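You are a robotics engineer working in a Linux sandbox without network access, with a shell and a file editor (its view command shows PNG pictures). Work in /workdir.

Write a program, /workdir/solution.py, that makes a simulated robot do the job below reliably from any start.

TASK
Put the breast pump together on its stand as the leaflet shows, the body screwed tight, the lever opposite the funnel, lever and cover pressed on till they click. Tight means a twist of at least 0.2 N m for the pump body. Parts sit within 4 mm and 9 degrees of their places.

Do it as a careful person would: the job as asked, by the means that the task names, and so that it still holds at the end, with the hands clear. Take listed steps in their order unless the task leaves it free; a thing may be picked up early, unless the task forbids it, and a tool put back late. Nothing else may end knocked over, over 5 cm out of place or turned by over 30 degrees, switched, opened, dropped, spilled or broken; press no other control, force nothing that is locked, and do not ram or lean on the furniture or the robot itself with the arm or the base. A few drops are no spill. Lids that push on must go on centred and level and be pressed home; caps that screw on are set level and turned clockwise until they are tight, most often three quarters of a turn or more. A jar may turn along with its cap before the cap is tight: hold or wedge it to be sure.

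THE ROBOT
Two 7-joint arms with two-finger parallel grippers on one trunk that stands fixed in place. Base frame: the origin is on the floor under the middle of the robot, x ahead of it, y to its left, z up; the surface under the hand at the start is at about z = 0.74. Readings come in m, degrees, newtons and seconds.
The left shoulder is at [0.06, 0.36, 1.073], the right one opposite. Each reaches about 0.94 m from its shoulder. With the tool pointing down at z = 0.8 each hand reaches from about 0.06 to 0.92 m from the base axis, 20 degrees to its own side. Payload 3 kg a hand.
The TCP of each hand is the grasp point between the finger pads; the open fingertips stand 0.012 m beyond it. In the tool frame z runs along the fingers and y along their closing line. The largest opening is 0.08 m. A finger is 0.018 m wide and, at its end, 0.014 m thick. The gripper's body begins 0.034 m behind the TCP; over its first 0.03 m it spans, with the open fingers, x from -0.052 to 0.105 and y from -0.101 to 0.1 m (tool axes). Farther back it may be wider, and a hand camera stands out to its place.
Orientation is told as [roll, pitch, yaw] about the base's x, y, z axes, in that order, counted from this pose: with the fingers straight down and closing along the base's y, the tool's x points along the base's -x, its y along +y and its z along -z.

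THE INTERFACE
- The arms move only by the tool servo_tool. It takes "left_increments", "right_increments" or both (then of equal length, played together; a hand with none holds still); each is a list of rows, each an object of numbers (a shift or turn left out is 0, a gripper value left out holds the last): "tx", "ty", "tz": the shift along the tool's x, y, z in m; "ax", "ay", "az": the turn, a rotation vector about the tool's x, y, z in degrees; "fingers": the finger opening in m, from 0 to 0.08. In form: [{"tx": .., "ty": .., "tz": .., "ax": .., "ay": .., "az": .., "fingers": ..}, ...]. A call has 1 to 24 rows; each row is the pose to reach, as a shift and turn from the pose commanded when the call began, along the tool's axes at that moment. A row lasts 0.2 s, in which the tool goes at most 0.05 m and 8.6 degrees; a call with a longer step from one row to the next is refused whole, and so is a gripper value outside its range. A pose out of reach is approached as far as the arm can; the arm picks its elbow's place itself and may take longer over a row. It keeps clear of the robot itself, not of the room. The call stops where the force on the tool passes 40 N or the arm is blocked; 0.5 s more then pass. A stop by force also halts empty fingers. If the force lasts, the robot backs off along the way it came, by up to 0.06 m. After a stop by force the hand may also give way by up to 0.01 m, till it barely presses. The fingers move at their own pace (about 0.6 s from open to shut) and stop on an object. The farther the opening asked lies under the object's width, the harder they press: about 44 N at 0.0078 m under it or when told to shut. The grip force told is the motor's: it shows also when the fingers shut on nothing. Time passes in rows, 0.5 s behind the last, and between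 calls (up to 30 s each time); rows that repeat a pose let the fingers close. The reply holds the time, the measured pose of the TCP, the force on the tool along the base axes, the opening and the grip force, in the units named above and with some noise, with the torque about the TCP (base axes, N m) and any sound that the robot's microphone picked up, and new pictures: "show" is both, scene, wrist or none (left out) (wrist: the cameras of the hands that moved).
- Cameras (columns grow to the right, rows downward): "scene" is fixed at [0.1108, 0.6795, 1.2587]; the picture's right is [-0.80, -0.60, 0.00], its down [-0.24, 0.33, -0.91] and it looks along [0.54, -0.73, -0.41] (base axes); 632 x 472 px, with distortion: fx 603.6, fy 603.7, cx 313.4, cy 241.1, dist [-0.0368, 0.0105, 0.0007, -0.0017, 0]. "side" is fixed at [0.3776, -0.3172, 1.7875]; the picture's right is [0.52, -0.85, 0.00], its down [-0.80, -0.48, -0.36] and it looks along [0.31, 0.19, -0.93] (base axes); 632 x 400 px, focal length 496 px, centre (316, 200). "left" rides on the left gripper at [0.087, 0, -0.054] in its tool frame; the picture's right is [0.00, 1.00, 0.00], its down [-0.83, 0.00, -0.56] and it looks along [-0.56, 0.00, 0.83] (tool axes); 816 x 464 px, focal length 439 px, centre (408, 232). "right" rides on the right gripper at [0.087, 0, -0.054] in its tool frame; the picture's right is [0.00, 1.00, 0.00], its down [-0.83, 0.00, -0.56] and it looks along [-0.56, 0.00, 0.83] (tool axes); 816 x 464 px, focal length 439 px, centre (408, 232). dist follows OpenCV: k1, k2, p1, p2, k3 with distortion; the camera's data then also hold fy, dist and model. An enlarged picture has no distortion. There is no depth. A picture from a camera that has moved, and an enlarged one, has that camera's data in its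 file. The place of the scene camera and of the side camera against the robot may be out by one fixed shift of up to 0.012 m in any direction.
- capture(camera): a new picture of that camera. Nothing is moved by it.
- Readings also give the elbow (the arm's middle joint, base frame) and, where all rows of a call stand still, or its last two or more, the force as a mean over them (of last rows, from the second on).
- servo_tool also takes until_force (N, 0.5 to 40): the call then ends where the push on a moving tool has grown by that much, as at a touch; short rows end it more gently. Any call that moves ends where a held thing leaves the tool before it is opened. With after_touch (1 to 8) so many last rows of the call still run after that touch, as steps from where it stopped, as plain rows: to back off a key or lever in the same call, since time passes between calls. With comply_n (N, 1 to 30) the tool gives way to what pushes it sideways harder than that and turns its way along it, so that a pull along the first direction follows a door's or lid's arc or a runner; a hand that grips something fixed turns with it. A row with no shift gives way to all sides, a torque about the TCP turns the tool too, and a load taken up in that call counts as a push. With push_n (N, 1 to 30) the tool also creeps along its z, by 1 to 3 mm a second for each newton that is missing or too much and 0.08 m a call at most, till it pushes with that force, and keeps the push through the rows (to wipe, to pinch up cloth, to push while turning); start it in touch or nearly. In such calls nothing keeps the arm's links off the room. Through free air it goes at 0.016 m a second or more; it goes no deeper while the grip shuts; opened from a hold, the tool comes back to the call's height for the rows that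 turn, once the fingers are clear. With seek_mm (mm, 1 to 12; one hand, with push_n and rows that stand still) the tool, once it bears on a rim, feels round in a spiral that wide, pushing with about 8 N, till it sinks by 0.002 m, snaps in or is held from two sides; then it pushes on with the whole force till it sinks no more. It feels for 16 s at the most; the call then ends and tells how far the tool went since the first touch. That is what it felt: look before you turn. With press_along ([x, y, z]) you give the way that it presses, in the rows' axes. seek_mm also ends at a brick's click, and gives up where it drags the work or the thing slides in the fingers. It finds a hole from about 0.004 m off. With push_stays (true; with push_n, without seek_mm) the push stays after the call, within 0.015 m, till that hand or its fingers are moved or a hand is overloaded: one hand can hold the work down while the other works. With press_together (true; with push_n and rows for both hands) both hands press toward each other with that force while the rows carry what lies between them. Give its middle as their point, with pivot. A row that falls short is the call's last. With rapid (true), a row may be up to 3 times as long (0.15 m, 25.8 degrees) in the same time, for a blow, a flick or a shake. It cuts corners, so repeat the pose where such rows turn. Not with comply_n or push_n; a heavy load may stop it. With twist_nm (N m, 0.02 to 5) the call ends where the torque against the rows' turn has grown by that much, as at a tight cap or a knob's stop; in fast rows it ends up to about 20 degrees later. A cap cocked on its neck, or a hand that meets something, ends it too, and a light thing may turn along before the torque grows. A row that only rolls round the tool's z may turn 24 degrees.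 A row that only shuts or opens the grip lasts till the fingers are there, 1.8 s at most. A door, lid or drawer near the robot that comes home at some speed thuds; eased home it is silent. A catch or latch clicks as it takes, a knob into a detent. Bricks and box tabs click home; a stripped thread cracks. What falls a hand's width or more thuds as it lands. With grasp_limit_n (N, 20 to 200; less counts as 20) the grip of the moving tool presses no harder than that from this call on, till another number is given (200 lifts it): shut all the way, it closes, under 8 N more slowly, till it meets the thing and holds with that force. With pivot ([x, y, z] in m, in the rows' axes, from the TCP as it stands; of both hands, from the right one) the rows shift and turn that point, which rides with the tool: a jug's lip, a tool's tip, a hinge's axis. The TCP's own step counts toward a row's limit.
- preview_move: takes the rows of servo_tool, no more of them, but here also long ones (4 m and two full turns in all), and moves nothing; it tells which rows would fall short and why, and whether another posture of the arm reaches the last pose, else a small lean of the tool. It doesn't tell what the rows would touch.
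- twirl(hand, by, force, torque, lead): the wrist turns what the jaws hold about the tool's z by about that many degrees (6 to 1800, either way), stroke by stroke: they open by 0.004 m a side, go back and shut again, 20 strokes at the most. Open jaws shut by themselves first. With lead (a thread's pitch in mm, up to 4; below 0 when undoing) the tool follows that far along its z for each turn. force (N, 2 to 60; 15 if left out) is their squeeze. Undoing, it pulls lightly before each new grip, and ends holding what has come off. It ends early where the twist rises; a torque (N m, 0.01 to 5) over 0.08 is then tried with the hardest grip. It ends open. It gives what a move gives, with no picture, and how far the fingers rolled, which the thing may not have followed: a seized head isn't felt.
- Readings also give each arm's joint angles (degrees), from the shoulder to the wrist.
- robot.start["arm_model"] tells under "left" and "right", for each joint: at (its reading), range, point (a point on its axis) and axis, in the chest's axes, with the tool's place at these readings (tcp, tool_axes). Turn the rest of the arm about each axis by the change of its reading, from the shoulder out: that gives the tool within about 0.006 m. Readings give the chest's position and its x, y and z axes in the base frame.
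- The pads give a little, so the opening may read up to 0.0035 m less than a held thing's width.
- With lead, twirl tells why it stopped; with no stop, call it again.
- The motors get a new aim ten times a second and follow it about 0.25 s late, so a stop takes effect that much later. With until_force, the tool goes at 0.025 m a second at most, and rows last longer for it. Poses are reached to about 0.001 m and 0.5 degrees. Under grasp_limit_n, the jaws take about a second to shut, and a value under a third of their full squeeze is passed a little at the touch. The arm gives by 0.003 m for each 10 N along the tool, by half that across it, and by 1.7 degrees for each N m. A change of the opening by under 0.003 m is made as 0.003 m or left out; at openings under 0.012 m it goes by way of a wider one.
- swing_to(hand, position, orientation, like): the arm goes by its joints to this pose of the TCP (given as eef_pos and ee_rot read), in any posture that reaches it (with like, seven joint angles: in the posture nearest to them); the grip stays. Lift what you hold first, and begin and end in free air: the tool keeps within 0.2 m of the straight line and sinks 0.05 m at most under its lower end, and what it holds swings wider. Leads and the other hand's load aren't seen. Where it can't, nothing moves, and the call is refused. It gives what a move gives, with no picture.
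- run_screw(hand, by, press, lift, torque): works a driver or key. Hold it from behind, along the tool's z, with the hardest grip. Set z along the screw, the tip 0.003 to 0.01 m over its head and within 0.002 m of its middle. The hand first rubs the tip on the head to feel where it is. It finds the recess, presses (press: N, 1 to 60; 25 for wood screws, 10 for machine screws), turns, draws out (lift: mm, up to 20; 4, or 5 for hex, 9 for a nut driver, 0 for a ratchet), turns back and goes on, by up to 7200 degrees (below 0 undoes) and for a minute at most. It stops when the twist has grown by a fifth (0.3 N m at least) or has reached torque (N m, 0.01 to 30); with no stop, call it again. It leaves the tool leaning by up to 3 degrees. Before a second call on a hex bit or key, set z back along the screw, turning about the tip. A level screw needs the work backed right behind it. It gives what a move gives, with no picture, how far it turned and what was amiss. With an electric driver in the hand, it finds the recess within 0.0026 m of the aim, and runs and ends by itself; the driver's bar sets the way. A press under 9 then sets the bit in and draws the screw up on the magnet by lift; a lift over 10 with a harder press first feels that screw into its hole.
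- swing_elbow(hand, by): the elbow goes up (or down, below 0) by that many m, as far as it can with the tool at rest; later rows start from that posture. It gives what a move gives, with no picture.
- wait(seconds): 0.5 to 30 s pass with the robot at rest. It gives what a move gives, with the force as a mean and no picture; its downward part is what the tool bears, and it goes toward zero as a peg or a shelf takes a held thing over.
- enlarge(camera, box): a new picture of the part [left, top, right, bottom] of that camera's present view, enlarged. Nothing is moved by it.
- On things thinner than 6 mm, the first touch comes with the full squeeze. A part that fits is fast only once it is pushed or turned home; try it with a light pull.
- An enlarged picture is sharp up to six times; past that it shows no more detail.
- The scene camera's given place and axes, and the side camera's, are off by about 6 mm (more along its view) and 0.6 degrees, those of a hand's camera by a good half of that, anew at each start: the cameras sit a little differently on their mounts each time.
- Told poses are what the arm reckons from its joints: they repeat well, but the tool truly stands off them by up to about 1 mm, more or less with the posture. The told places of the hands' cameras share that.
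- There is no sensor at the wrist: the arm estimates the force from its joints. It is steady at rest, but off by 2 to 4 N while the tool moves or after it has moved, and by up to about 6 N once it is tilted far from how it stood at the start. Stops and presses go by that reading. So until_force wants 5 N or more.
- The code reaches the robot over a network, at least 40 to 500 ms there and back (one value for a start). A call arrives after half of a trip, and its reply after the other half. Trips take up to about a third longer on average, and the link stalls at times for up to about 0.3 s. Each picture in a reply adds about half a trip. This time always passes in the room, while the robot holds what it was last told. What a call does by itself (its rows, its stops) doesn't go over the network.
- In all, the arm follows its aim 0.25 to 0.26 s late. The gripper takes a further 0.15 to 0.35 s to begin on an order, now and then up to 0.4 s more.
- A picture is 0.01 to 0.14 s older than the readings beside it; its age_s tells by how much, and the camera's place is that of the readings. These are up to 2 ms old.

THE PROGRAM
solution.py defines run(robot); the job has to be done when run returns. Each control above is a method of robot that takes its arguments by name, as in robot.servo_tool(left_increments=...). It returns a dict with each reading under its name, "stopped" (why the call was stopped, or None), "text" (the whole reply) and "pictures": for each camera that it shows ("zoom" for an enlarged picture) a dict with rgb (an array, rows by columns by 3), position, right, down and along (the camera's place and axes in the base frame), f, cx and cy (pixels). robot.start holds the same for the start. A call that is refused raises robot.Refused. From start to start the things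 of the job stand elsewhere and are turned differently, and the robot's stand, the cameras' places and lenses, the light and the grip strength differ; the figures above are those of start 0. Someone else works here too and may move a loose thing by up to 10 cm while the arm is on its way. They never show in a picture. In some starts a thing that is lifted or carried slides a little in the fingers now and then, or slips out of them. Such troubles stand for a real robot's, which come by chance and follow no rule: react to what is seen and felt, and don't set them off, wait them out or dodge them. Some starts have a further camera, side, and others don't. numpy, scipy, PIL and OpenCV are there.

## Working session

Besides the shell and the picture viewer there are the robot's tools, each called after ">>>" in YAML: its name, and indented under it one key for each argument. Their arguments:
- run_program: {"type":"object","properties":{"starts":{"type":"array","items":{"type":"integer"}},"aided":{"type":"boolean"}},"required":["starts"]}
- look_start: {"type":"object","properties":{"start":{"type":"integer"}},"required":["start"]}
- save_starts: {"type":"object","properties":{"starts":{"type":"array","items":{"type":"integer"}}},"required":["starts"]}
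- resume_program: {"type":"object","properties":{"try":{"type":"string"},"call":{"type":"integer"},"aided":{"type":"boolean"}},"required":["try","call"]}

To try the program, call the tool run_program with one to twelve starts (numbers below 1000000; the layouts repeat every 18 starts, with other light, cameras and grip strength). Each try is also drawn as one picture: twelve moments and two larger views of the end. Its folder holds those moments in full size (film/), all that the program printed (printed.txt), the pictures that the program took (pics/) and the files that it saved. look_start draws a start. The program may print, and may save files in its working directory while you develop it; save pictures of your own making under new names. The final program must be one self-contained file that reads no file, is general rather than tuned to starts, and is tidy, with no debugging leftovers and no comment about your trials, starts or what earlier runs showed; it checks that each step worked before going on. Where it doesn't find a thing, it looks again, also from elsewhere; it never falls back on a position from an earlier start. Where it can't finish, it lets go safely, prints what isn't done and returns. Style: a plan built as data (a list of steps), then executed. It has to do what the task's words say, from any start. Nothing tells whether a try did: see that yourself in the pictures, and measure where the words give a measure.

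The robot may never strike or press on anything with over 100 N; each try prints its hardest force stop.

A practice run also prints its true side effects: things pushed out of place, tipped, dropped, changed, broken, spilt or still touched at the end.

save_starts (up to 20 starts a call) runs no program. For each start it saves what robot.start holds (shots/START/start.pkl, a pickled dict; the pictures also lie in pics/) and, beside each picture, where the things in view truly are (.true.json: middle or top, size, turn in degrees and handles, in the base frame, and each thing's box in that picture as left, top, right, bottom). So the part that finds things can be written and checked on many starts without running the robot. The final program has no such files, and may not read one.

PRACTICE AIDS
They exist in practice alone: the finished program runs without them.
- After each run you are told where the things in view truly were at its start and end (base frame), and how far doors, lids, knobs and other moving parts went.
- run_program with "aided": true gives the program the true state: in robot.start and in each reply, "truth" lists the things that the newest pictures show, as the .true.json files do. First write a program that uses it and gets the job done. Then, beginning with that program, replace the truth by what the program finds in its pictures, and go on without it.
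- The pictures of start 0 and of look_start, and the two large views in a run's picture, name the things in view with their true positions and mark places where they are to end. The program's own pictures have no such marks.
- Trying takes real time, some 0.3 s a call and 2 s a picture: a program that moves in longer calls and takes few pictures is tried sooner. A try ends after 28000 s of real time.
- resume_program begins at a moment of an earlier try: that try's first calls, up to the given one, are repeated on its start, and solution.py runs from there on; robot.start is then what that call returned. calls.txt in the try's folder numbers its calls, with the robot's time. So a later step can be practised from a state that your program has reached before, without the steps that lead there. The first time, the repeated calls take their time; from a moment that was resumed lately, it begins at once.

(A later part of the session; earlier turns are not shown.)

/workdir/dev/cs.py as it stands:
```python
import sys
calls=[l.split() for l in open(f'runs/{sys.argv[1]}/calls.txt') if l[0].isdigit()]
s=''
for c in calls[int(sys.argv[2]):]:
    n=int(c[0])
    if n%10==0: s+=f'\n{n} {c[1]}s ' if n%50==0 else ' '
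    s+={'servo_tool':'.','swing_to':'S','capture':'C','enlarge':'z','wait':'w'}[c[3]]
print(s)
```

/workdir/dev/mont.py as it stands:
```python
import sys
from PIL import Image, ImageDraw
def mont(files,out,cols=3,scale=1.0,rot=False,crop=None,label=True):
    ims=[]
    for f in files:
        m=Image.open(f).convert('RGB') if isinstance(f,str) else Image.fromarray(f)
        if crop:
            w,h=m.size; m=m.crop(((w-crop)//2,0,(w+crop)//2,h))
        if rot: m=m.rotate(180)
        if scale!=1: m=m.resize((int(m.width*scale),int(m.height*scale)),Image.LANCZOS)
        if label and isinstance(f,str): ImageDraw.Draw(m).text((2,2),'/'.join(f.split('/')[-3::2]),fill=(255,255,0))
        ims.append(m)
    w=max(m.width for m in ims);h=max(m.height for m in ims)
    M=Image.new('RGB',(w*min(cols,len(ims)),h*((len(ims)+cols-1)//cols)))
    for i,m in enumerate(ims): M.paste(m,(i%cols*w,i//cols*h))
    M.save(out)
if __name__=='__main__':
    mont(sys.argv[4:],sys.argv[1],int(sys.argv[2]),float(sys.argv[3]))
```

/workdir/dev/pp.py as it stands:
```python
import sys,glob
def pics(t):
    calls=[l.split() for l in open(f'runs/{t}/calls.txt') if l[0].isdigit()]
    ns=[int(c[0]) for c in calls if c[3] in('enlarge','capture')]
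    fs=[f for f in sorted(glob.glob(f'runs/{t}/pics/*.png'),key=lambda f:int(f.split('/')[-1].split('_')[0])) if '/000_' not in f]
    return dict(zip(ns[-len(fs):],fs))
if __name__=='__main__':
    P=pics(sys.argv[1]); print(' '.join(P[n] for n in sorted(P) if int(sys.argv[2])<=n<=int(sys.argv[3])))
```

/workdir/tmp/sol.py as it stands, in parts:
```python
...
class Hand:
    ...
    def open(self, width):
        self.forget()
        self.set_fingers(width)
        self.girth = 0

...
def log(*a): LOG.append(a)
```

>>> run_program:
  starts: [239,240,241,242,243,244,245,246,247,248,249,250]

```text
start 239: the program ran to its end; ended at 959 s after 609 calls; force stops 0; side effects: none; picture: runs/072_start239/film.png
truly, at the start (base frame, m): pump stand middle [0.651, 0.118, 0.763], turned -178.0 degrees; collecting bottle middle [0.637, -0.085, 0.787], turned 168.0 degrees; pump valve middle [0.547, -0.072, 0.752], turned 38.0 degrees; pump diaphragm middle [0.768, 0.045, 0.752], turned 73.0 degrees; pump stem middle [0.516, -0.207, 0.763], turned 116.0 degrees; pump funnel middle [0.488, 0.334, 0.769], turned 124.0 degrees; funnel cushion middle [0.768, 0.123, 0.762], turned -79.0 degrees; pump body middle [0.522, 0.122, 0.76], turned 119.0 degrees; pump lever middle [0.809, -0.236, 0.761], turned -42.0 degrees; funnel cover middle [0.667, 0.482, 0.752], turned 62.0 degrees; lever post middle [0.69, -0.22, 0.787], turned -90.0 degrees; funnel block middle [0.61, 0.325, 0.751], turned -90.0 degrees; leaflet middle [0.94, 0.108, 0.873], turned -84.0 degrees
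truly, at the end (base frame, m): pump stand middle [0.389, -0.02, 0.763], turned 151.0 degrees; collecting bottle middle [0.389, -0.02, 0.799], turned -35.0 degrees; pump valve middle [0.39, -0.02, 0.846], turned 144.0 degrees; pump diaphragm middle [0.389, -0.021, 0.909], turned 91.0 degrees; pump stem middle [0.39, -0.021, 0.924], turned 121.0 degrees; pump funnel middle [0.452, -0.016, 0.909], turned 91.0 degrees; funnel cushion middle [0.458, -0.015, 0.913], turned -109.0 degrees; pump body middle [0.408, -0.019, 0.873], turned -176.0 degrees; pump lever middle [0.369, -0.022, 0.878], turned -176.0 degrees; funnel cover middle [0.479, -0.014, 0.931], turned 19.0 degrees; funnel block middle [0.61, 0.325, 0.751], turned -90.0 degrees
Setback: the left hand didn't get hold of a part
The pump is put together.

start 240: the program ran to its end; ended at 836 s after 566 calls; force stops 0; side effects: none; picture: runs/072_start240/film.png
truly, at the start (base frame, m): pump stand middle [0.729, 0.176, 0.763], turned 59.0 degrees; collecting bottle middle [0.546, 0.054, 0.787], turned -53.0 degrees; pump valve middle [0.552, 0.175, 0.752], turned 171.0 degrees; pump diaphragm middle [0.666, 0.055, 0.752], turned 10.0 degrees; pump stem middle [0.771, 0.004, 0.763], turned -156.0 degrees; pump funnel middle [0.653, 0.539, 0.769], turned 141.0 degrees; funnel cushion middle [0.547, 0.243, 0.762], turned -174.0 degrees; pump body middle [0.709, 0.32, 0.78], turned -76.0 degrees; pump lever middle [0.723, -0.178, 0.76], turned 54.0 degrees; funnel cover middle [0.711, 0.433, 0.752], turned -4.0 degrees; funnel block middle [0.61, 0.375, 0.751], turned -90.0 degrees; lever post middle [0.67, -0.232, 0.787], turned -63.0 degrees
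truly, at the end (base frame, m): pump stand middle [0.498, -0.119, 0.763], turned -1.0 degrees; collecting bottle middle [0.498, -0.119, 0.799], turned 96.0 degrees; pump valve middle [0.498, -0.119, 0.846], turned -33.0 degrees; pump diaphragm middle [0.498, -0.119, 0.909], turned -14.0 degrees; pump stem middle [0.498, -0.12, 0.924], turned 152.0 degrees; pump funnel middle [0.436, -0.127, 0.909], turned 9.0 degrees; funnel cushion middle [0.43, -0.127, 0.912], turned 83.0 degrees; pump body middle [0.48, -0.121, 0.873], turned 7.0 degrees; pump lever middle [0.519, -0.117, 0.878], turned 7.0 degrees; funnel cover middle [0.408, -0.13, 0.931], turned -112.0 degrees; funnel block middle [0.61, 0.375, 0.751], turned -90.0 degrees
The pump is put together.

start 241: the program ran to its end; ended at 1035 s after 571 calls; force stops 0; side effects: none; picture: runs/072_start241/film.png
truly, at the start (base frame, m): pump stand middle [0.59, 0.153, 0.763], turned 79.0 degrees; collecting bottle middle [0.454, 0.072, 0.787], turned 113.0 degrees; pump valve middle [0.376, 0.002, 0.752], turned 85.0 degrees; pump diaphragm middle [0.81, 0.036, 0.752], turned 97.0 degrees; pump stem middle [0.549, 0.026, 0.763], turned 58.0 degrees; pump funnel middle [0.58, 0.532, 0.769], turned 71.0 degrees; funnel cushion middle [0.762, 0.284, 0.762], turned -63.0 degrees; pump body middle [0.775, 0.191, 0.76], turned -99.0 degrees; pump lever middle [0.805, -0.165, 0.761], turned 109.0 degrees; funnel cover middle [0.704, 0.427, 0.752], turned 28.0 degrees; lever post middle [0.69, -0.17, 0.787], turned -90.0 degrees; funnel block middle [0.61, 0.375, 0.751], turned -90.0 degrees
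truly, at the end (base frame, m): pump stand middle [0.501, -0.13, 0.763], turned 71.0 degrees; collecting bottle middle [0.501, -0.131, 0.799], turned -132.0 degrees; pump valve middle [0.501, -0.13, 0.846], turned -111.0 degrees; pump diaphragm middle [0.501, -0.13, 0.909], turned 35.0 degrees; pump stem middle [0.501, -0.13, 0.924], turned 27.0 degrees; pump funnel middle [0.439, -0.137, 0.909], turned -69.0 degrees; funnel cushion middle [0.434, -0.138, 0.913], turned 165.0 degrees; pump body middle [0.483, -0.133, 0.873], turned 6.0 degrees; pump lever middle [0.522, -0.128, 0.878], turned 6.0 degrees; funnel cover middle [0.412, -0.14, 0.932], turned -89.0 degrees; funnel block middle [0.61, 0.375, 0.751], turned -90.0 degrees
The pump is put together.

start 242: the program ran to its end; ended at 993 s after 596 calls; force stops 0; side effects: none; picture: runs/072_start242/film.png
truly, at the start (base frame, m): pump stand middle [0.485, 0.046, 0.763], turned -123.0 degrees; collecting bottle middle [0.752, 0.029, 0.787], turned 60.0 degrees; pump valve middle [0.599, -0.154, 0.752], turned 116.0 degrees; pump diaphragm middle [0.659, -0.064, 0.752], turned 172.0 degrees; pump stem middle [0.798, -0.094, 0.763], turned 21.0 degrees; pump funnel middle [0.465, 0.242, 0.769], turned -68.0 degrees; funnel cushion middle [0.768, 0.405, 0.762], turned -160.0 degrees; pump body middle [0.741, 0.282, 0.76], turned 96.0 degrees; pump lever middle [0.754, -0.304, 0.761], turned 155.0 degrees; funnel cover middle [0.644, 0.135, 0.752], turned 179.0 degrees; lever post middle [0.69, -0.22, 0.787], turned -90.0 degrees; funnel block middle [0.61, 0.325, 0.751], turned -90.0 degrees
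truly, at the end (base frame, m): pump stand middle [0.485, 0.048, 0.763], turned -123.0 degrees; collecting bottle middle [0.485, 0.047, 0.799], turned 73.0 degrees; pump valve middle [0.485, 0.047, 0.846], turned 120.0 degrees; pump diaphragm middle [0.485, 0.048, 0.909], turned -150.0 degrees; pump stem middle [0.485, 0.048, 0.924], turned 64.0 degrees; pump funnel middle [0.518, 0.1, 0.909], turned -39.0 degrees; funnel cushion middle [0.522, 0.104, 0.913], turned -177.0 degrees; pump body middle [0.495, 0.063, 0.873], turned -123.0 degrees; pump lever middle [0.474, 0.03, 0.878], turned -123.0 degrees; funnel cover middle [0.533, 0.123, 0.932], turned -92.0 degrees; funnel block middle [0.61, 0.325, 0.751], turned -90.0 degrees
The pump is put together.

start 243: the program ran to its end; ended at 859 s after 577 calls; force stops 1, the hardest at 40 N; side effects: none; picture: runs/072_start243/film.png
truly, at the start (base frame, m): pump stand middle [0.732, -0.067, 0.763], turned 179.0 degrees; collecting bottle middle [0.884, -0.283, 0.787], turned -29.0 degrees; pump valve middle [0.668, 0.1, 0.752], turned 164.0 degrees; pump diaphragm middle [0.585, 0.185, 0.752], turned -40.0 degrees; pump stem middle [0.608, 0.024, 0.763], turned -20.0 degrees; pump funnel middle [0.791, 0.318, 0.769], turned 30.0 degrees; funnel cushion middle [0.478, 0.167, 0.762], turned 96.0 degrees; pump body middle [0.938, 0.34, 0.76], turned 163.0 degrees; pump lever middle [0.588, -0.198, 0.761], turned 110.0 degrees; funnel cover middle [0.745, 0.159, 0.752], turned 175.0 degrees; lever post middle [0.74, -0.22, 0.787], turned -90.0 degrees; funnel block middle [0.66, 0.325, 0.751], turned -90.0 degrees
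truly, at the end (base frame, m): pump stand middle [0.447, -0.02, 0.763], turned -145.0 degrees; collecting bottle middle [0.447, -0.019, 0.799], turned -7.0 degrees; pump valve middle [0.447, -0.019, 0.846], turned 64.0 degrees; pump diaphragm middle [0.447, -0.02, 0.909], turned -90.0 degrees; pump stem middle [0.447, -0.019, 0.924], turned 0.0 degrees; pump funnel middle [0.388, -0.041, 0.909], turned -35.0 degrees; funnel cushion middle [0.383, -0.043, 0.913], turned 0.0 degrees; pump body middle [0.429, -0.026, 0.873], turned 20.0 degrees; pump lever middle [0.466, -0.012, 0.878], turned 20.0 degrees; funnel cover middle [0.363, -0.05, 0.932], turned 105.0 degrees
The pump is put together.

start 244: the program ran to its end; ended at 957 s after 596 calls; force stops 0; side effects: none; picture: runs/072_start244/film.png
truly, at the start (base frame, m): pump stand middle [0.601, 0.091, 0.763], turned -91.0 degrees; collecting bottle middle [0.5, -0.166, 0.787], turned -172.0 degrees; pump valve middle [0.516, -0.043, 0.752], turned 58.0 degrees; pump diaphragm middle [0.615, -0.066, 0.752], turned -117.0 degrees; pump stem middle [0.638, -0.225, 0.763], turned 29.0 degrees; pump funnel middle [0.751, 0.355, 0.769], turned 90.0 degrees; funnel cushion middle [0.762, 0.271, 0.762], turned -154.0 degrees; pump body middle [0.764, 0.087, 0.76], turned -154.0 degrees; pump lever middle [0.721, -0.213, 0.76], turned -167.0 degrees; funnel cover middle [0.417, 0.173, 0.752], turned 3.0 degrees; funnel block middle [0.61, 0.275, 0.751], turned -90.0 degrees; lever post middle [0.747, -0.283, 0.787], turned -61.0 degrees
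truly, at the end (base frame, m): pump stand middle [0.535, 0.082, 0.763], turned -90.0 degrees; collecting bottle middle [0.535, 0.083, 0.799], turned -139.0 degrees; pump valve middle [0.535, 0.083, 0.846], turned 78.0 degrees; pump diaphragm middle [0.535, 0.082, 0.909], turned -115.0 degrees; pump stem middle [0.536, 0.082, 0.924], turned 79.0 degrees; pump funnel middle [0.569, 0.135, 0.909], turned 113.0 degrees; funnel cushion middle [0.572, 0.139, 0.913], turned -125.0 degrees; pump body middle [0.545, 0.098, 0.873], turned -123.0 degrees; pump lever middle [0.524, 0.065, 0.878], turned -123.0 degrees; funnel cover middle [0.584, 0.158, 0.932], turned 9.0 degrees
Setback: the left hand met something on its way to a part
The pump is put together.

start 245: the program ran to its end; ended at 821 s after 572 calls; force stops 0; side effects: none; picture: runs/072_start245/film.png
truly, at the start (base frame, m): pump stand middle [0.738, 0.095, 0.763], turned 86.0 degrees; collecting bottle middle [0.733, -0.019, 0.787], turned 59.0 degrees; pump valve middle [0.571, 0.258, 0.752], turned -47.0 degrees; pump diaphragm middle [0.465, -0.04, 0.752], turned -20.0 degrees; pump stem middle [0.664, -0.253, 0.763], turned -74.0 degrees; pump funnel middle [0.751, 0.252, 0.769], turned -34.0 degrees; funnel cushion middle [0.565, -0.048, 0.762], turned 46.0 degrees; pump body middle [0.899, 0.395, 0.76], turned 115.0 degrees; pump lever middle [0.853, -0.254, 0.761], turned -42.0 degrees; funnel cover middle [0.707, 0.496, 0.752], turned 141.0 degrees; lever post middle [0.74, -0.22, 0.787], turned -90.0 degrees; funnel block middle [0.66, 0.325, 0.751], turned -90.0 degrees
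truly, at the end (base frame, m): pump stand middle [0.519, 0.108, 0.763], turned 56.0 degrees; collecting bottle middle [0.52, 0.109, 0.799], turned 62.0 degrees; pump valve middle [0.519, 0.109, 0.846], turned -73.0 degrees; pump diaphragm middle [0.52, 0.108, 0.909], turned 30.0 degrees; pump stem middle [0.52, 0.108, 0.924], turned -80.0 degrees; pump funnel middle [0.568, 0.149, 0.909], turned -31.0 degrees; funnel cushion middle [0.572, 0.153, 0.913], turned 119.0 degrees; pump body middle [0.534, 0.121, 0.873], turned -140.0 degrees; pump lever middle [0.504, 0.096, 0.878], turned -140.0 degrees; funnel cover middle [0.589, 0.167, 0.931], turned 129.0 degrees
The pump is put together.

start 246: the program ran to its end; ended at 834 s after 556 calls; force stops 0; side effects: none; picture: runs/072_start246/film.png
truly, at the start (base frame, m): pump stand middle [0.681, 0.137, 0.763], turned 168.0 degrees; collecting bottle middle [0.686, -0.019, 0.787], turned -150.0 degrees; pump valve middle [0.697, 0.303, 0.752], turned -52.0 degrees; pump diaphragm middle [0.53, -0.052, 0.752], turned 70.0 degrees; pump stem middle [0.607, -0.216, 0.763], turned 88.0 degrees; pump funnel middle [0.442, 0.347, 0.769], turned -131.0 degrees; funnel cushion middle [0.769, 0.279, 0.762], turned 113.0 degrees; pump body middle [0.488, 0.041, 0.76], turned 9.0 degrees; pump lever middle [0.845, -0.143, 0.761], turned 178.0 degrees; funnel cover middle [0.621, 0.496, 0.752], turned 61.0 degrees; funnel block middle [0.61, 0.325, 0.751], turned -90.0 degrees; lever post middle [0.69, -0.22, 0.787], turned -90.0 degrees; leaflet middle [0.959, 0.165, 0.873], turned -92.0 degrees
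truly, at the end (base frame, m): pump stand middle [0.379, -0.131, 0.763], turned 122.0 degrees; collecting bottle middle [0.378, -0.132, 0.799], turned -19.0 degrees; pump valve middle [0.378, -0.131, 0.846], turned 32.0 degrees; pump diaphragm middle [0.379, -0.131, 0.909], turned 77.0 degrees; pump stem middle [0.379, -0.131, 0.924], turned 63.0 degrees; pump funnel middle [0.431, -0.098, 0.909], turned -147.0 degrees; funnel cushion middle [0.436, -0.095, 0.912], turned 104.0 degrees; pump body middle [0.394, -0.122, 0.873], turned -147.0 degrees; pump lever middle [0.361, -0.143, 0.878], turned -147.0 degrees; funnel cover middle [0.455, -0.083, 0.931], turned 34.0 degrees; funnel block middle [0.61, 0.325, 0.751], turned -90.0 degrees
The pump is put together.

start 247: the program ran to its end; ended at 851 s after 566 calls; force stops 1, the hardest at 40 N; side effects: none; picture: runs/072_start247/film.png
truly, at the start (base frame, m): pump stand middle [0.673, 0.063, 0.763], turned -180.0 degrees; collecting bottle middle [0.544, -0.076, 0.787], turned 177.0 degrees; pump valve middle [0.636, 0.248, 0.752], turned 60.0 degrees; pump diaphragm middle [0.585, 0.181, 0.752], turned -89.0 degrees; pump stem middle [0.525, 0.081, 0.763], turned 100.0 degrees; pump funnel middle [0.816, 0.578, 0.769], turned 112.0 degrees; funnel cushion middle [0.439, 0.194, 0.762], turned 48.0 degrees; pump body middle [0.748, 0.272, 0.76], turned -11.0 degrees; pump lever middle [0.713, -0.171, 0.76], turned 4.0 degrees; funnel cover middle [0.76, 0.474, 0.752], turned -120.0 degrees; lever post middle [0.69, -0.07, 0.787], turned -90.0 degrees; funnel block middle [0.61, 0.475, 0.751], turned -90.0 degrees
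truly, at the end (base frame, m): pump stand middle [0.375, -0.002, 0.763], turned 157.0 degrees; collecting bottle middle [0.375, -0.001, 0.799], turned 153.0 degrees; pump valve middle [0.374, -0.001, 0.846], turned -51.0 degrees; pump diaphragm middle [0.374, -0.002, 0.909], turned -130.0 degrees; pump stem middle [0.374, -0.001, 0.924], turned 101.0 degrees; pump funnel middle [0.437, 0.004, 0.909], turned 79.0 degrees; funnel cushion middle [0.442, 0.005, 0.913], turned 62.0 degrees; pump body middle [0.393, 0.0, 0.873], turned -175.0 degrees; pump lever middle [0.354, -0.004, 0.878], turned -174.0 degrees; funnel cover middle [0.464, 0.007, 0.932], turned -142.0 degrees; funnel block middle [0.61, 0.475, 0.751], turned -90.0 degrees
The pump is put together.

start 248: the program ran to its end; ended at 865 s after 581 calls; force stops 0; side effects: none; picture: runs/072_start248/film.png
truly, at the start (base frame, m): pump stand middle [0.748, -0.083, 0.763], turned 104.0 degrees; collecting bottle middle [0.58, -0.013, 0.787], turned -83.0 degrees; pump valve middle [0.792, 0.046, 0.752], turned -7.0 degrees; pump diaphragm middle [0.453, 0.004, 0.752], turned 3.0 degrees; pump stem middle [0.452, -0.138, 0.763], turned -9.0 degrees; pump funnel middle [0.455, 0.38, 0.769], turned 1.0 degrees; funnel cushion middle [0.412, 0.132, 0.762], turned -56.0 degrees; pump body middle [0.617, 0.114, 0.76], turned 30.0 degrees; pump lever middle [0.881, -0.258, 0.761], turned 166.0 degrees; funnel cover middle [0.758, 0.294, 0.752], turned -48.0 degrees; funnel block middle [0.61, 0.275, 0.751], turned -90.0 degrees; lever post middle [0.69, -0.27, 0.787], turned -90.0 degrees
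truly, at the end (base frame, m): pump stand middle [0.577, -0.153, 0.763], turned 127.0 degrees; collecting bottle middle [0.577, -0.154, 0.799], turned 139.0 degrees; pump valve middle [0.577, -0.155, 0.846], turned -177.0 degrees; pump diaphragm middle [0.577, -0.155, 0.909], turned -24.0 degrees; pump stem middle [0.576, -0.155, 0.924], turned -44.0 degrees; pump funnel middle [0.591, -0.093, 0.909], turned 6.0 degrees; funnel cushion middle [0.592, -0.087, 0.912], turned -9.0 degrees; pump body middle [0.581, -0.136, 0.873], turned -103.0 degrees; pump lever middle [0.572, -0.174, 0.878], turned -103.0 degrees; funnel cover middle [0.596, -0.066, 0.931], turned -29.0 degrees
The pump is put together.

start 249: the program ran to its end; ended at 971 s after 660 calls; force stops 0; side effects: none; picture: runs/072_start249/film.png
truly, at the start (base frame, m): pump stand middle [0.687, -0.054, 0.763], turned -152.0 degrees; collecting bottle middle [0.5, -0.259, 0.787], turned 24.0 degrees; pump valve middle [0.506, -0.08, 0.752], turned 74.0 degrees; pump diaphragm middle [0.462, -0.014, 0.752], turned 25.0 degrees; pump stem middle [0.692, -0.179, 0.763], turned -75.0 degrees; pump funnel middle [0.488, 0.101, 0.769], turned 149.0 degrees; funnel cushion middle [0.71, 0.205, 0.762], turned -59.0 degrees; pump body middle [0.737, 0.096, 0.76], turned 101.0 degrees; pump lever middle [0.827, -0.339, 0.761], turned 137.0 degrees; funnel cover middle [0.773, 0.335, 0.752], turned -59.0 degrees; funnel block middle [0.61, 0.225, 0.751], turned -90.0 degrees; lever post middle [0.69, -0.32, 0.787], turned -90.0 degrees
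truly, at the end (base frame, m): pump stand middle [0.65, -0.042, 0.763], turned -145.0 degrees; collecting bottle middle [0.65, -0.042, 0.799], turned -158.0 degrees; pump valve middle [0.651, -0.042, 0.846], turned -92.0 degrees; pump diaphragm middle [0.65, -0.042, 0.909], turned -16.0 degrees; pump stem middle [0.65, -0.042, 0.924], turned -76.0 degrees; pump funnel middle [0.596, -0.07, 0.909], turned 124.0 degrees; funnel cushion middle [0.591, -0.073, 0.913], turned 136.0 degrees; pump body middle [0.634, -0.05, 0.873], turned 28.0 degrees; pump lever middle [0.669, -0.032, 0.878], turned 28.0 degrees; funnel cover middle [0.571, -0.082, 0.932], turned -156.0 degrees
Setback: the cushion caught on its way in
Setback: the cushion caught on its way in
The pump is put together.

start 250: the program ran to its end; ended at 2095 s after 1259 calls; force stops 1, the hardest at 49 N; side effects: none; picture: runs/072_start250/film.png
truly, at the start (base frame, m): pump stand middle [0.761, -0.072, 0.763], turned 145.0 degrees; collecting bottle middle [0.614, -0.285, 0.787], turned 13.0 degrees; pump valve middle [0.623, 0.033, 0.752], turned -104.0 degrees; pump diaphragm middle [0.487, -0.072, 0.752], turned -18.0 degrees; pump stem middle [0.604, -0.128, 0.763], turned -83.0 degrees; pump funnel middle [0.528, 0.09, 0.769], turned 100.0 degrees; funnel cushion middle [0.562, 0.191, 0.762], turned 152.0 degrees; pump body middle [0.861, 0.343, 0.76], turned 162.0 degrees; pump lever middle [0.742, -0.374, 0.761], turned -7.0 degrees; funnel cover middle [0.799, 0.095, 0.752], turned -49.0 degrees; funnel block middle [0.66, 0.275, 0.751], turned -90.0 degrees; lever post middle [0.74, -0.27, 0.787], turned -90.0 degrees; leaflet middle [1.001, 0.053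, 0.873], turned -91.0 degrees
truly, at the end (base frame, m): pump stand middle [0.402, 0.032, 0.763], turned 153.0 degrees; collecting bottle middle [0.403, 0.032, 0.799], turned 70.0 degrees; pump valve middle [0.403, 0.033, 0.846], turned -107.0 degrees; pump diaphragm middle [0.403, 0.032, 0.909], turned -24.0 degrees; pump stem middle [0.403, 0.032, 0.924], turned -41.0 degrees; pump funnel middle [0.437, 0.085, 0.909], turned 94.0 degrees; funnel cushion middle [0.44, 0.089, 0.913], turned -35.0 degrees; pump body middle [0.413, 0.047, 0.873], turned -123.0 degrees; pump lever middle [0.392, 0.015, 0.878], turned -122.0 degrees; funnel cover middle [0.452, 0.108, 0.931], turned -41.0 degrees
Setback: the cushion caught on its way in
Setback: the funnel has come off the pump
Setback: the funnel isn't on the pump
Setback: the left hand met something on its way to a part
Setback: the left hand met something on its way to a part
Setback: the left arm was stopped: stopped in row 4 (left hand): the arm was blocked (hand on something outside); the commanded pose is now the measured one
Setback: the part in the hand can't be made out
Setback: the right arm was stopped: stopped in row 1 (right hand): the force on the tool passed its limit at 49 N (the readings are from after the stop); the commanded pose is now the measured one
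The pump is put together.
```

```bash
cd /workdir; python3 dev/cs.py 072_start249 499; python3 dev/cs.py 072_start250 499
```

```text
500 724.9s .z........ ........z. .z.....z.. ......S... ....S.CS.C
550 796.0s S.CS.CS.CS .CS.CS.CS. CS.CS.CS.C S.Cz.....z .S.S.....z
600 886.7s .z.....z.. ....S.zz.S .Cz.....zS ..S.....z. z.........
650 955.0s ...S.zzS.S .

500 767.0s z.....zS.S .....z.z.. ....z..... .......... .z.......S
550 846.8s .S........ S.C..CS.CS .CS.CS.CS. CS.CS.CS.C S.CS.CS.CS
600 935.4s .CS.CS.CS. CS.CS.CS.C S.CS.CS.CS .CS.S.zzS. zzS.zz..S.
650 1041.4s .......... ........S. zzS.zzS.zz ......S.CS .CS.CS.CS.
700 1122.9s CS.CS.CS.C S.CS.CS.CS .CS.CS.CS. CS.CS.CS.C S.CS.CS.CS
750 1208.3s .CS.CS.CS. Cz.....z.. .S.zz..... ...S...... .S.CS.CS.C
800 1309.8s S.CS.CS.CS .CS.CS.CS. CS.CS.CS.C S.CS.CS.CS .CS.CS.CS.
850 1391.2s CS.CS.CS.C S.CS.Cz... ..zS.S.zz. .......S.S .zz.......
900 1488.8s .S.S...... ....CS.CS. CS.CS.CS.C S.CS.CS.CS .CS.CS.CS.
950 1579.4s CS.CS.CS.C S.CS.CS.CS .CS.CS.CS. CS.CS.Cz.. ...z.S.S.z
1000 1675.4s z......zz. .....S.S.. ........S. S........S .C..CS.CS.
1050 1739.6s CS.CS.CS.C S.CS.CS.CS .CS.CS.CS. CS.CS.CS.C S.CS.CS.CS
1100 1822.8s .CS.CS.CS. CS.Cz..... zS.S.zz... ...zzS.S.. ...z.z....
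1150 1926.2s ..z......S .zzS.zz..z zS.zzS.zzS .Cz.....zS .S.....z.z
1200 2007.2s ...z...... S.zzS.S.Cz .....zS.S. ....z.z... ..........
1250 2085.7s S.zzS.S.
```

```bash
cd /workdir && rm -f tmp/a.png; python3 dev/mont.py tmp/a.png 3 0.62 $(python3 dev/pp.py 072_start249 485 530 | tr ' ' '\n' | tail -6) $(python3 dev/pp.py 072_start250 512 545)
```

```text
(no output)
```

View /workdir/tmp/a.png

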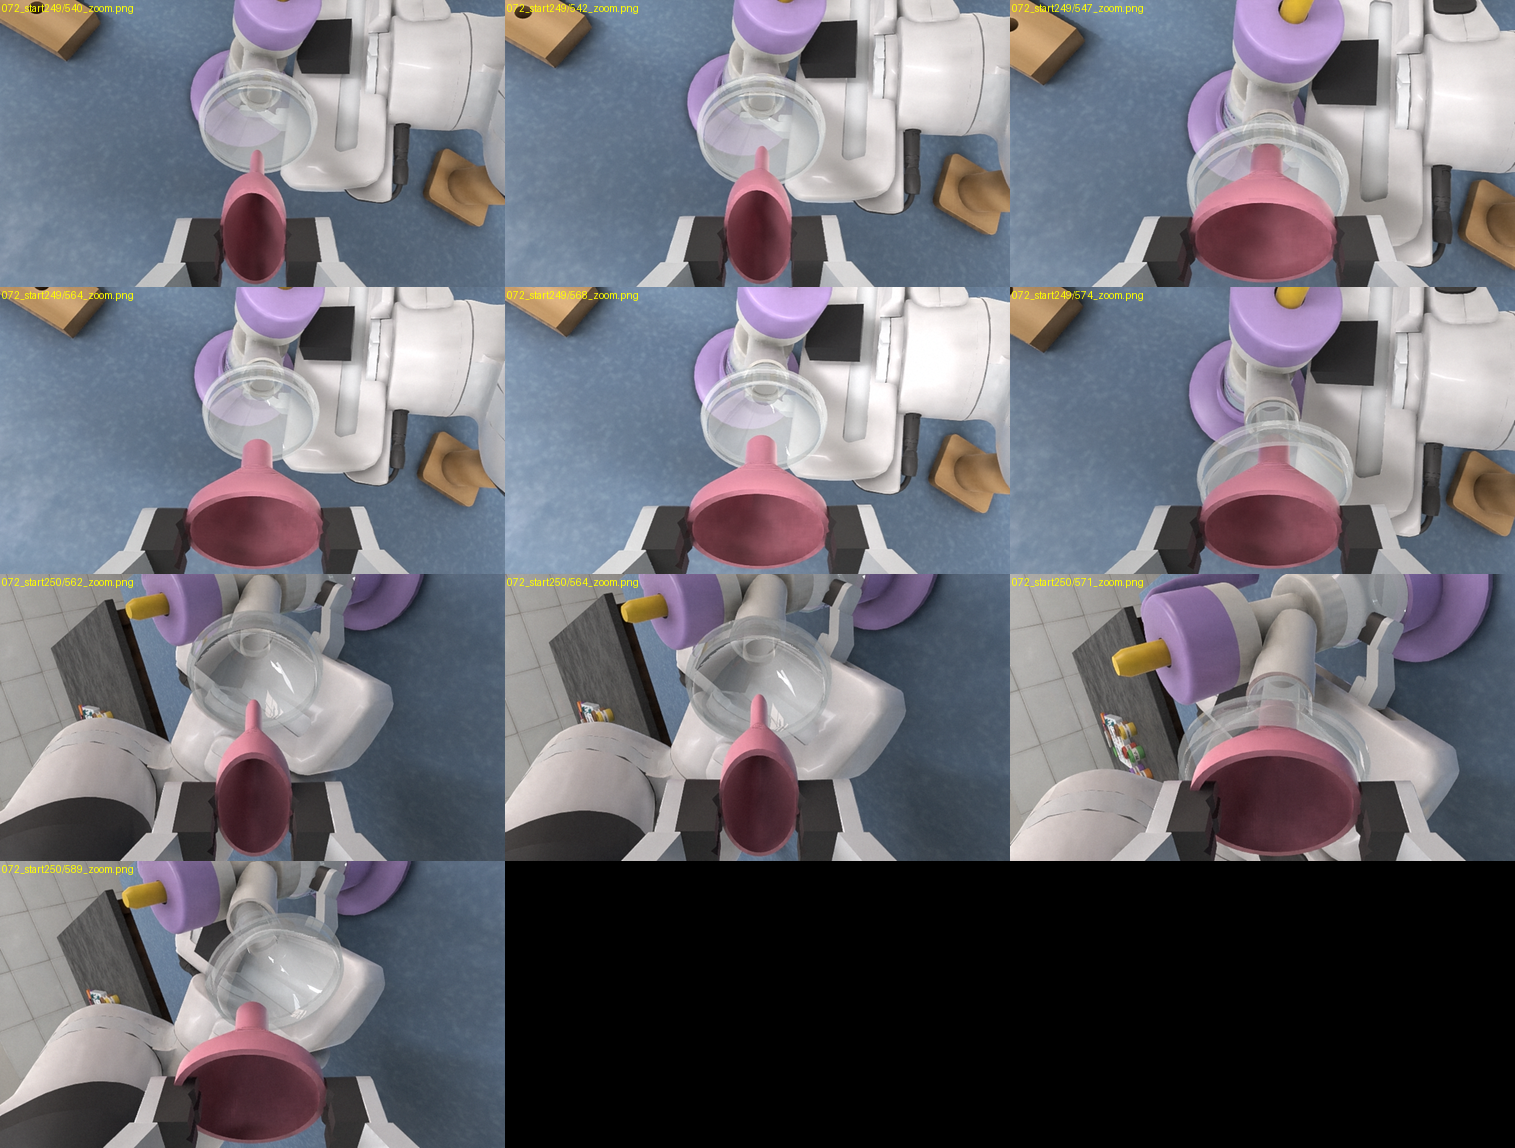

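```bash
cd /workdir && cat > dev/t68.py <<'EOF'
import glob,re,numpy as np,collections
rows=[]
for t in sorted(glob.glob('runs/06[16]_start*')+glob.glob('runs/05[1-4]_start*')+glob.glob('runs/071_start*')):
    name=None;cur=[]
    for l in open(t+'/log.txt'):
        w=l.split()
        if w[2:3]==['STEP']: name=w[4];cur=[]
        if name!='cushion': continue
        if w[2:3]==['grip'] and w[4]=='48.8': g=float(w[3])
        if w[2:3]==['push']: cur.append((float(w[3]),float(w[4]),float(w[-1])))
        if w[2:3]==['pushed']: pushed=l.split('[')[1].split(']')[0]
        if w[2:3]==['seen']: rows.append((t[5:],w[0],g,cur,pushed,l.split('[')[1].split(']')[0])); cur=[]
print(len(rows), 'popped',sum(r[3][-1][2]>r[2]+8 for r in rows))
print(np.percentile([float(r[5].split()[0]) for r in rows],[0,5,25,50,75,95,100]))
for r in rows[:5]: print(*r)
print()
for r in rows:
    if r[3][-1][2]>r[2]+8 or float(r[5].split()[0])>1.5: print(*r)
EOF
python3 dev/t68.py | cut -c1-230
```

```text
76 popped 65
[-1.2  -0.4   0.    0.77  1.9   3.25 11.5 ]
051_start118 #572 21.1 [(1.44, 0.0, 45.1), (4.43, 0.682, 46.2)] -0.95 0.4 0.27 1.7 4.5 2.4
051_start119 #555 21.3 [(0.0911, 0.0, 44.4), (1.6, 1.25, 46.2), (4.6, 1.77, 46.2)] -1.08 0.61 0.43 1.8 4.8 2
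051_start120 #498 21.6 [(2.86, 0.0, 45.6), (3.86, 0.436, 47.6), (4.26, 0.587, 47.6)] -0.63 0.25 0.39 0.6 0.47 0.51
051_start123 #510 21.0 [(3.93, 0.0, 45.0), (2.64, 0.123, 46.2), (4.69, 0.268, 46.2)] -0.1 2 0.5 2.1 4.1 2.4
051_start124 #521 21.0 [(0.203, 0.0, 45.9), (3.96, 1.1, 46.2), (4.38, 0.991, 46.2)] -0.52 0.46 0.08 1.2 4.4 2

051_start118 #572 21.1 [(1.44, 0.0, 45.1), (4.43, 0.682, 46.2)] -0.95 0.4 0.27 1.7 4.5 2.4
051_start119 #555 21.3 [(0.0911, 0.0, 44.4), (1.6, 1.25, 46.2), (4.6, 1.77, 46.2)] -1.08 0.61 0.43 1.8 4.8 2
051_start120 #498 21.6 [(2.86, 0.0, 45.6), (3.86, 0.436, 47.6), (4.26, 0.587, 47.6)] -0.63 0.25 0.39 0.6 0.47 0.51
051_start123 #510 21.0 [(3.93, 0.0, 45.0), (2.64, 0.123, 46.2), (4.69, 0.268, 46.2)] -0.1 2 0.5 2.1 4.1 2.4
051_start124 #521 21.0 [(0.203, 0.0, 45.9), (3.96, 1.1, 46.2), (4.38, 0.991, 46.2)] -0.52 0.46 0.08 1.2 4.4 2
051_start128 #500 21.3 [(-0.604, 0.0, 21.3), (-1.05, 1.9, 44.5), (2.69, 2.79, 47.3), (4.65, 2.93, 47.3)] -3.1 0.7 0.3 -0.76 1.12 0.75
051_start129 #522 21.3 [(0.25, 0.0, 27.8), (3.32, 0.687, 47.5), (5.39, 0.921, 47.5)] -0.74 0.34 0.11 0.4 1.7 0.9
051_start131 #513 21.3 [(-2.35, 0.0, 45.8), (-0.517, 0.746, 47.5), (2.45, 1.17, 47.5), (3.57, 1.09, 47.5), (8.55, 1.03, 47.5)] -1.32 0.78 0.37 0.54 0.84 0.36
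051_start132 #521 21.3 [(-2.09, 0.0, 47.1), (0.573, 0.905, 47.3), (4.2, 1.65, 47.3)] -2 0.3 0 -0.1 1.5 0.6
051_start133 #572 21.3 [(-0.71, 0.0, 45.5), (1.86, 1.0, 46.2), (5.17, 1.48, 46.2)] -1.18 0.97 0.23 1.9 5 2.7
051_start134 #666 21.3 [(1.06, 0.0, 28.1), (2.51, 0.599, 47.3), (3.83, 0.792, 47.3), (4.75, 1.41, 47.3)] -1.6 0.6 0.3 -0.13 1.32 0.92
052_start136 #657 46.6 [(3.27, 0.0, 46.6), (3.87, 0.0, 46.6), (5.12, 0.595, 46.6)] 1.3 0.49 0.14 3.2 2.7 0.7
052_start137 #519 21.2 [(0.852, 0.0, 26.6), (2.39, 1.06, 47.2), (4.93, 1.26, 47.2)] -0.9 0.25 0.5 -0.2 1.6 0.9
052_start138 #725 21.3 [(-0.329, 0.0, 29.4), (1.92, 1.08, 47.6), (4.6, 1.48, 47.6)] -1.5 0.4 0.3 -0.21 0.89 0.77
052_start139 #523 21.1 [(5.41, 0.0, 46.8)] 1.7 1 0.3 -0.2 1 2.2
052_start140 #600 21.0 [(-0.135, 0.0, 45.2), (4.03, 0.973, 46.2)] -0.41 0.41 0.14 2 4.8 1.9
052_start141 #666 21.0 [(1.16, 0.0, 45.4), (3.5, 0.666, 46.2), (5.02, 1.93, 46.2)] -0.92 0.16 0.36 1.9 3.8 3.5
052_start142 #517 21.1 [(2.4, 0.0, 46.9), (2.39, 0.328, 47.5), (4.12, 0.462, 47.5)] 0.04 0.16 0.25 0.3 0.85 0.47
052_start143 #513 20.8 [(1.54, 0.0, 34.4), (1.47, 0.965, 46.0), (3.41, 1.58, 46.4), (4.59, 1.71, 46.4)] -0.79 0.97 0.2 1.3 1.8 0.7
052_start144 #616 21.3 [(0.0352, 0.0, 25.5), (2.68, 0.681, 47.4), (3.46, 0.782, 47.5), (5.62, 1.04, 47.5)] -1.23 0.67 0.05 0.1 0.8 1.9
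052_start145 #619 21.7 [(5.56, 0.0, 21.6)] 0.8 1.6 0.2 2.4 3.1 1.6
052_start149 #553 21.2 [(-0.525, 0.0, 47.2), (1.47, 0.751, 47.6), (4.43, 1.18, 47.6)] -0.78 0.7 0.09 -0.01 0.48 0.32
052_start153 #546 20.9 [(-0.0723, 0.0, 26.6), (2.53, 0.729, 46.1), (2.65, 0.722, 46.1), (6.03, 1.57, 46.1)] -1.6 0.5 0.1 1.5 5.6 1.1
053_start146 #556 21.5 [(5.32, 0.0, 45.5)] 1.17 0.54 0.21 -0.25 0.42 1.42
053_start147 #524 21.1 [(0.378, 0.0, 47.3), (4.98, 0.696, 47.5)] -0.4 0.28 0.21 1.27 1.12 0.56
053_start150 #623 21.1 [(1.95, 0.0, 46.0), (3.11, 0.302, 47.2), (5.59, 0.404, 47.2)] 0.54 0.92 0.25 1.3 2.2 1
053_start151 #519 21.3 [(1.52, 0.0, 21.3), (4.33, 0.0625, 47.5)] -0.63 0.41 0.07 0.38 1.33 0.93
053_start152 #498 21.3 [(0.659, 0.0, 30.5), (1.28, 0.69, 47.0), (3.73, 1.32, 47.0), (5.03, 1.74, 47.0)] -1.9 0.2 0.4 -0.4 2.4 1.5
053_start154 #674 46.6 [(4.37, 0.0, 46.6)] 2.4 0.6 0.3 3.4 4.3 0.9
053_start155 #577 21.3 [(-0.899, 0.0, 29.9), (3.53, 0.784, 47.3), (5.22, 0.815, 47.3)] -0.34 0.54 0.41 -0.44 1.05 1.07
053_start156 #534 21.8 [(2.21, 0.0, 44.4), (3.55, 0.181, 46.2), (3.24, 0.254, 46.2), (4.53, 0.382, 46.2)] 0.28 1.09 0.08 2.4 3.5 1.7
053_start157 #666 20.9 [(3.91, 0.0, 44.8), (6.28, 0.586, 46.4)] -0.21 0.41 0.4 1.7 4.5 1.6
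053_start158 #538 21.3 [(1.48, 0.0, 32.0), (3.69, 0.841, 47.5), (4.27, 1.04, 47.5)] 0.18 0.76 0.03 0.5 0.57 0.4
053_start159 #555 20.9 [(0.299, 0.0, 20.9), (3.21, 1.31, 45.6), (3.98, 1.29, 46.0), (4.07, 1.52, 46.0)] -0.58 0.62 0.33 1.8 3.1 1.8
054_start160 #547 21.1 [(0.959, 0.0, 46.2), (4.42, 1.04, 47.4)] -0.22 0.7 0.44 0.55 0.75 0.92
054_start161 #514 21.0 [(1.74, 0.0, 45.3), (2.05, 0.319, 46.2), (4.26, -0.00657, 46.2)] 0.47 0.49 0.18 1.9 3.5 1.2
054_start162 #502 21.1 [(1.37, 0.0, 27.1), (3.64, 0.526, 47.5), (3.65, 0.69, 47.5), (5.96, 1.24, 47.5)] -0.56 0.48 0.03 0.7 2 0.4
054_start163 #500 21.6 [(5.43, 0.0, 21.6)] 2.4 0.6 0.3 3.9 1.2 1
054_start164 #672 21.4 [(1.31, 0.0, 44.6), (2.27, -0.0924, 46.2), (3.6, 0.104, 46.2), (4.11, -0.136, 46.2)] 0.76 0.35 0.28 2 4.7 2
054_start165 #514 21.0 [(0.566, 0.0, 45.0), (4.04, 0.566, 47.5)] -0.01 0.41 0.32 0.67 1.14 0.86
054_start167 #602 21.4 [(0.985, 0.0, 45.8), (2.48, 0.697, 47.4), (4.45, 0.827, 47.4)] -0.61 0.58 0.52 0.74 1.3 1.18
054_start171 #516 20.8 [(1.87, 0.0, 44.9), (2.8, 0.195, 46.2), (3.54, 0.637, 46.2), (4.1, 0.835, 46.2)] 11.7 0.4 0.1 11.5 2.5 4.4
054_start171 #541 20.8 [(-0.423, 0.0, 46.2), (3.13, 0.401, 46.2), (5.68, 0.991, 46.2)] 7 1.8 0.4 8.5 1.3 2.2
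054_start171 #625 20.8 [(3.01, 0.0, 45.2), (3.42, 0.941, 46.2), (3.96, 0.918, 46.2), (6.03, 1.7, 46.2)] -1.04 1.17 0.33 1.2 4 2.2
054_start174 #550 21.0 [(2.96, 0.0, 45.3), (4.41, 0.111, 46.2)] 0.37 0.96 0.26 1.9 4.4 1.6
054_start175 #565 47.6 [(3.55, 0.0, 47.6), (5.19, 0.26, 47.6)] 1.7 0.8 0.3 2 1 0.6
054_start192 #571 21.3 [(-0.332, 0.0, 45.3), (2.56, 0.957, 47.4), (4.38, 1.18, 47.4)] -1.36 0.38 0.35 0.6 1.5 1
054_start193 #628 21.7 [(4.3, 0.0, 21.5)] 1.23 0.34 0.45 2.1 1.2 0.7
061_start176 #524 21.3 [(0.194, 0.0, 21.4), (0.918, 0.686, 21.4), (3.29, 1.72, 21.4), (4.5, 2.15, 21.4)] -2.3 0.4 0.4 1.8 2.4 1.2
061_start178 #526 21.0 [(0.975, 0.0, 45.0), (5.29, 0.88, 46.2)] -0.45 0.28 0.29 1.6 4.3 1.5
061_start179 #515 21.0 [(-0.164, 0.0, 33.3), (1.26, 1.91, 46.2), (3.71, 2.71, 46.2), (5.59, 2.78, 46.2)] -2.1 1.3 0.4 0 3.9 0.7
061_start180 #503 21.1 [(3.28, 0.0, 45.0), (5.83, 0.234, 47.5)] 0.81 0.42 0.23 0.2 0.6 2.1
061_start181 #500 21.6 [(5.38, 0.0, 21.5)] 1.42 1.09 0.29 2.4 0.9 0.5
061_start182 #581 21.2 [(2.48, 0.0, 32.2), (5.64, 0.26, 47.4)] 0.51 0.52 0.31 -0.23 1.47 1.05
061_start183 #568 21.2 [(-0.234, 0.0, 46.4), (3.78, 0.617, 47.5), (3.54, 0.624, 47.3), (5.11, 0.915, 47.3)] -0.34 0.79 0.08 0.9 1.6 1
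061_start184 #585 21.2 [(1.77, 0.0, 21.2), (3.14, 0.0716, 47.4), (4.7, 0.491, 47.6)] 0.2 1.6 0.3 -0.4 1.1 2.6
061_start185 #503 21.3 [(-1.48, 0.0, 47.0), (3.07, 1.16, 47.3), (2.37, 1.24, 47.3), (4.43, 1.73, 47.3)] -1.47 0.78 0.13 0.8 2 0.3
061_start186 #509 21.1 [(-0.386, 0.0, 46.0), (2.44, 1.31, 47.2), (4.33, 1.78, 47.2)] -1.35 0.37 0.26 0.5 1.9 0.9
061_start187 #567 21.3 [(-0.358, 0.0, 45.1), (1.61, 0.808, 47.6), (4.08, 1.33, 47.6)] -1.33 0.56 0.07 -0.3 1.3 1.9
066_start188 #513 21.1 [(0.464, 0.0, 46.9), (3.32, 0.62, 47.5), (4.58, 1.54, 47.5)] -0.84 0.47 0.13 -0.15 0.32 0.55
066_start189 #704 47.1 [(4.01, 0.0, 47.1)] 2.2 1.3 0.1 2.1 1.9 2
066_start190 #530 21.0 [(-0.426, 0.0, 30.8), (2.37, 1.14, 46.2), (4.64, 1.41, 46.2)] -0.87 0.13 0.16 1.3 4.4 2
066_start191 #521 21.1 [(1.48, 0.0, 46.4), (1.85, 0.316, 47.4), (4.54, 0.791, 47.4)] 0.09 0.07 0.13 0.36 0.63 1.12
066_start194 #576 21.2 [(1.8, 0.0, 21.4), (2.38, 1.51, 43.9), (3.6, 2.1, 47.3), (4.55, 2.16, 47.3)] -1.5 0.5 0.3 -0.3 1.5 1
066_start195 #711 46.7 [(3.46, 0.0, 47.8), (2.49, 0.0, 46.7), (5.37, 0.168, 46.7)] 1.6 0.7 0.5 2.6 1.9 1.6
066_start196 #604 21.2 [(3.52, 0.0, 44.2), (1.8, 0.278, 47.6), (4.02, 0.225, 47.6)] 0.96 0.83 0.27 -0.2 0.2 1.7
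066_start197 #825 21.3 [(4.78, 0.0, 46.0)] 0.69 0.67 0.47 -0.28 0.81 1.06
066_start200 #540 21.2 [(0.674, 0.0, 21.2), (-0.0653, 0.842, 47.2), (3.29, 1.53, 47.2), (3.18, 1.53, 47.2), (4.46, 2.21, 47.2)] -2.7 0.2 0.1 0 2.4 1
066_start201 #570 20.8 [(4.39, 0.0, 45.5)] 2 0.8 0.3 2.4 4.7 3
071_start226 #585 21.1 [(-0.869, 0.0, 21.1), (3.36, 0.997, 47.0), (4.76, 1.22, 47.4)] -0.87 0.26 0.11 0.2 1.02 0.46
071_start227 #536 21.3 [(1.82, 0.0, 21.3), (3.53, 1.15, 21.3), (4.51, 1.89, 47.1)] -0.33 0.35 0.14 0.66 1.16 0.64
071_start230 #588 21.3 [(0.457, 0.0, 44.0), (2.51, 1.03, 47.3), (4.52, 1.44, 47.3)] -1.09 0.78 0.28 0.45 0.93 0.6
071_start231 #564 21.4 [(5.36, 0.0, 45.1)] 0.89 1.37 0.6 1.9 3 2.3
071_start237 #736 21.1 [(3.23, 0.0, 44.8), (2.68, 0.358, 46.2), (4.53, 0.697, 46.2)] -0.17 1.22 0.14 2.1 3 1
071_start238 #534 21.5 [(0.186, 0.0, 21.5), (3.6, 0.676, 47.5), (4.92, 1.63, 47.7)] -0.82 1.22 0.58 -1.2 1.6 2.8
```

```bash
cd /workdir && for t in 071_start226 071_start227; do awk '/STEP insert diaphragm/,/STEP insert stem/' runs/$t/log.txt | grep " grip \| push \|seen\|review" | cut -c1-110; done; grep -H "STEP insert cushion 0\|STEP insert cover 0" runs/071_start*/log.txt | cut -c1-70; cat dev/build.py; cat dev/x9.py | head -30
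```

```text
#342 548s grip 26.3 43 [-0.54 -0.19 -0.84] 28.2
#358 570s push 3.4 0 give 0.791 [-0.4 -0.4 3.4] 41.1
#359 571s push 5.08 0.000587 give 1.65 [-0.5 -0.6 5.1] 41.4
#362 572s seen [0.06 0.66 0.19]
#367 576s review diaphragm 0.768 (0.677) [0.11 0.88 0.48] 0.00883 v367.jpg
#344 550s grip 30.8 43 [0.03 0.15 -0.39] 16.9
#360 570s push 2.2 0 give 1.39 [0.4 0.6 2.2] 41.4
#361 572s push 4.31 -0.000134 give 2.64 [-0.1 0.8 4.3] 41.6
#364 573s seen [0.16 0.9 0.27]
#369 577s review diaphragm 0.746 (0.651) [0.03 0.88 0.15] 0.0113 v369.jpg
runs/071_start226/log.txt:#486 773s STEP insert cushion 0
runs/071_start226/log.txt:#595 966s STEP insert cover 0
runs/071_start227/log.txt:#505 769s STEP insert cushion 0
runs/071_start227/log.txt:#546 835s STEP insert cover 0
runs/071_start230/log.txt:#560 872s STEP insert cushion 0
runs/071_start230/log.txt:#599 931s STEP insert cover 0
runs/071_start231/log.txt:#537 1043s STEP insert cushion 0
runs/071_start231/log.txt:#574 1113s STEP insert cover 0
runs/071_start237/log.txt:#707 1069s STEP insert cushion 0
runs/071_start237/log.txt:#746 1124s STEP insert cover 0
runs/071_start238/log.txt:#504 949s STEP insert cushion 0
runs/071_start238/log.txt:#544 1030s STEP insert cover 0
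"""build.py [-r try call] [-e experiment.py] | final"""
import sys,glob,pickle,base64,zlib,re
src=''.join(open(f).read() for f in sorted(glob.glob('/workdir/src/[a-z]_*.py'))); a=sys.argv[1:]
if a==['final']:
    src=''.join(l for l in src.splitlines(True) if not re.match(r'\s*log\(',l) and not l.rstrip().endswith('# dev'))
else:
    src+=open('/workdir/dev/tail.py').read()
    if '-r' in a:
        t,n=a[a.index('-r')+1],int(a[a.index('-r')+2]); st,S=pickle.load(open(f'/workdir/runs/{t}/states.pkl','rb'))
        src+='RESUME = pickle.loads(zlib.decompress(base64.b64decode(%r)))\n'%base64.b64encode(zlib.compress(pickle.dumps(dict(start=st,state=S[n],n=n))))
    if '-e' in a: src+=open(a[a.index('-e')+1]).read()
compile(src,'s','exec'); open('/workdir/solution.py','w').write(src); print(len(src.splitlines()),'lines')
def EXPERIMENT(robot):
    job = Assembly(robot); job.surveyed = True
    hand = job.fitter; other = hand.other
    def T(what):
        log(what); tru(job, 'stand', 'bottle', 'stem', 'cover')
    hand.let_go(); T('back')
    for k, (around, tilt) in enumerate(((0, 6), (20, 8), (-20, 8), (0, 7))):
        if k: job.back_up(hand, hand.joints)
        body, foot = job.things['body'].pose, job.things['bottle'].pose[:3, 3]
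        way = (turn(Z, around) @ body)[:3, 0]
        other.slide(turn(np.cross(Z, way), tilt, foot + 0.0235 * way) @ other.aim, 2 * MM)
        job.unbrace(other); T(('wedged', around, tilt))
        _S['done'] = len(PLAN) - (1 if k else 2)
        log(carry_out(job, PLAN)); T('after')
    job.clear_away()
```

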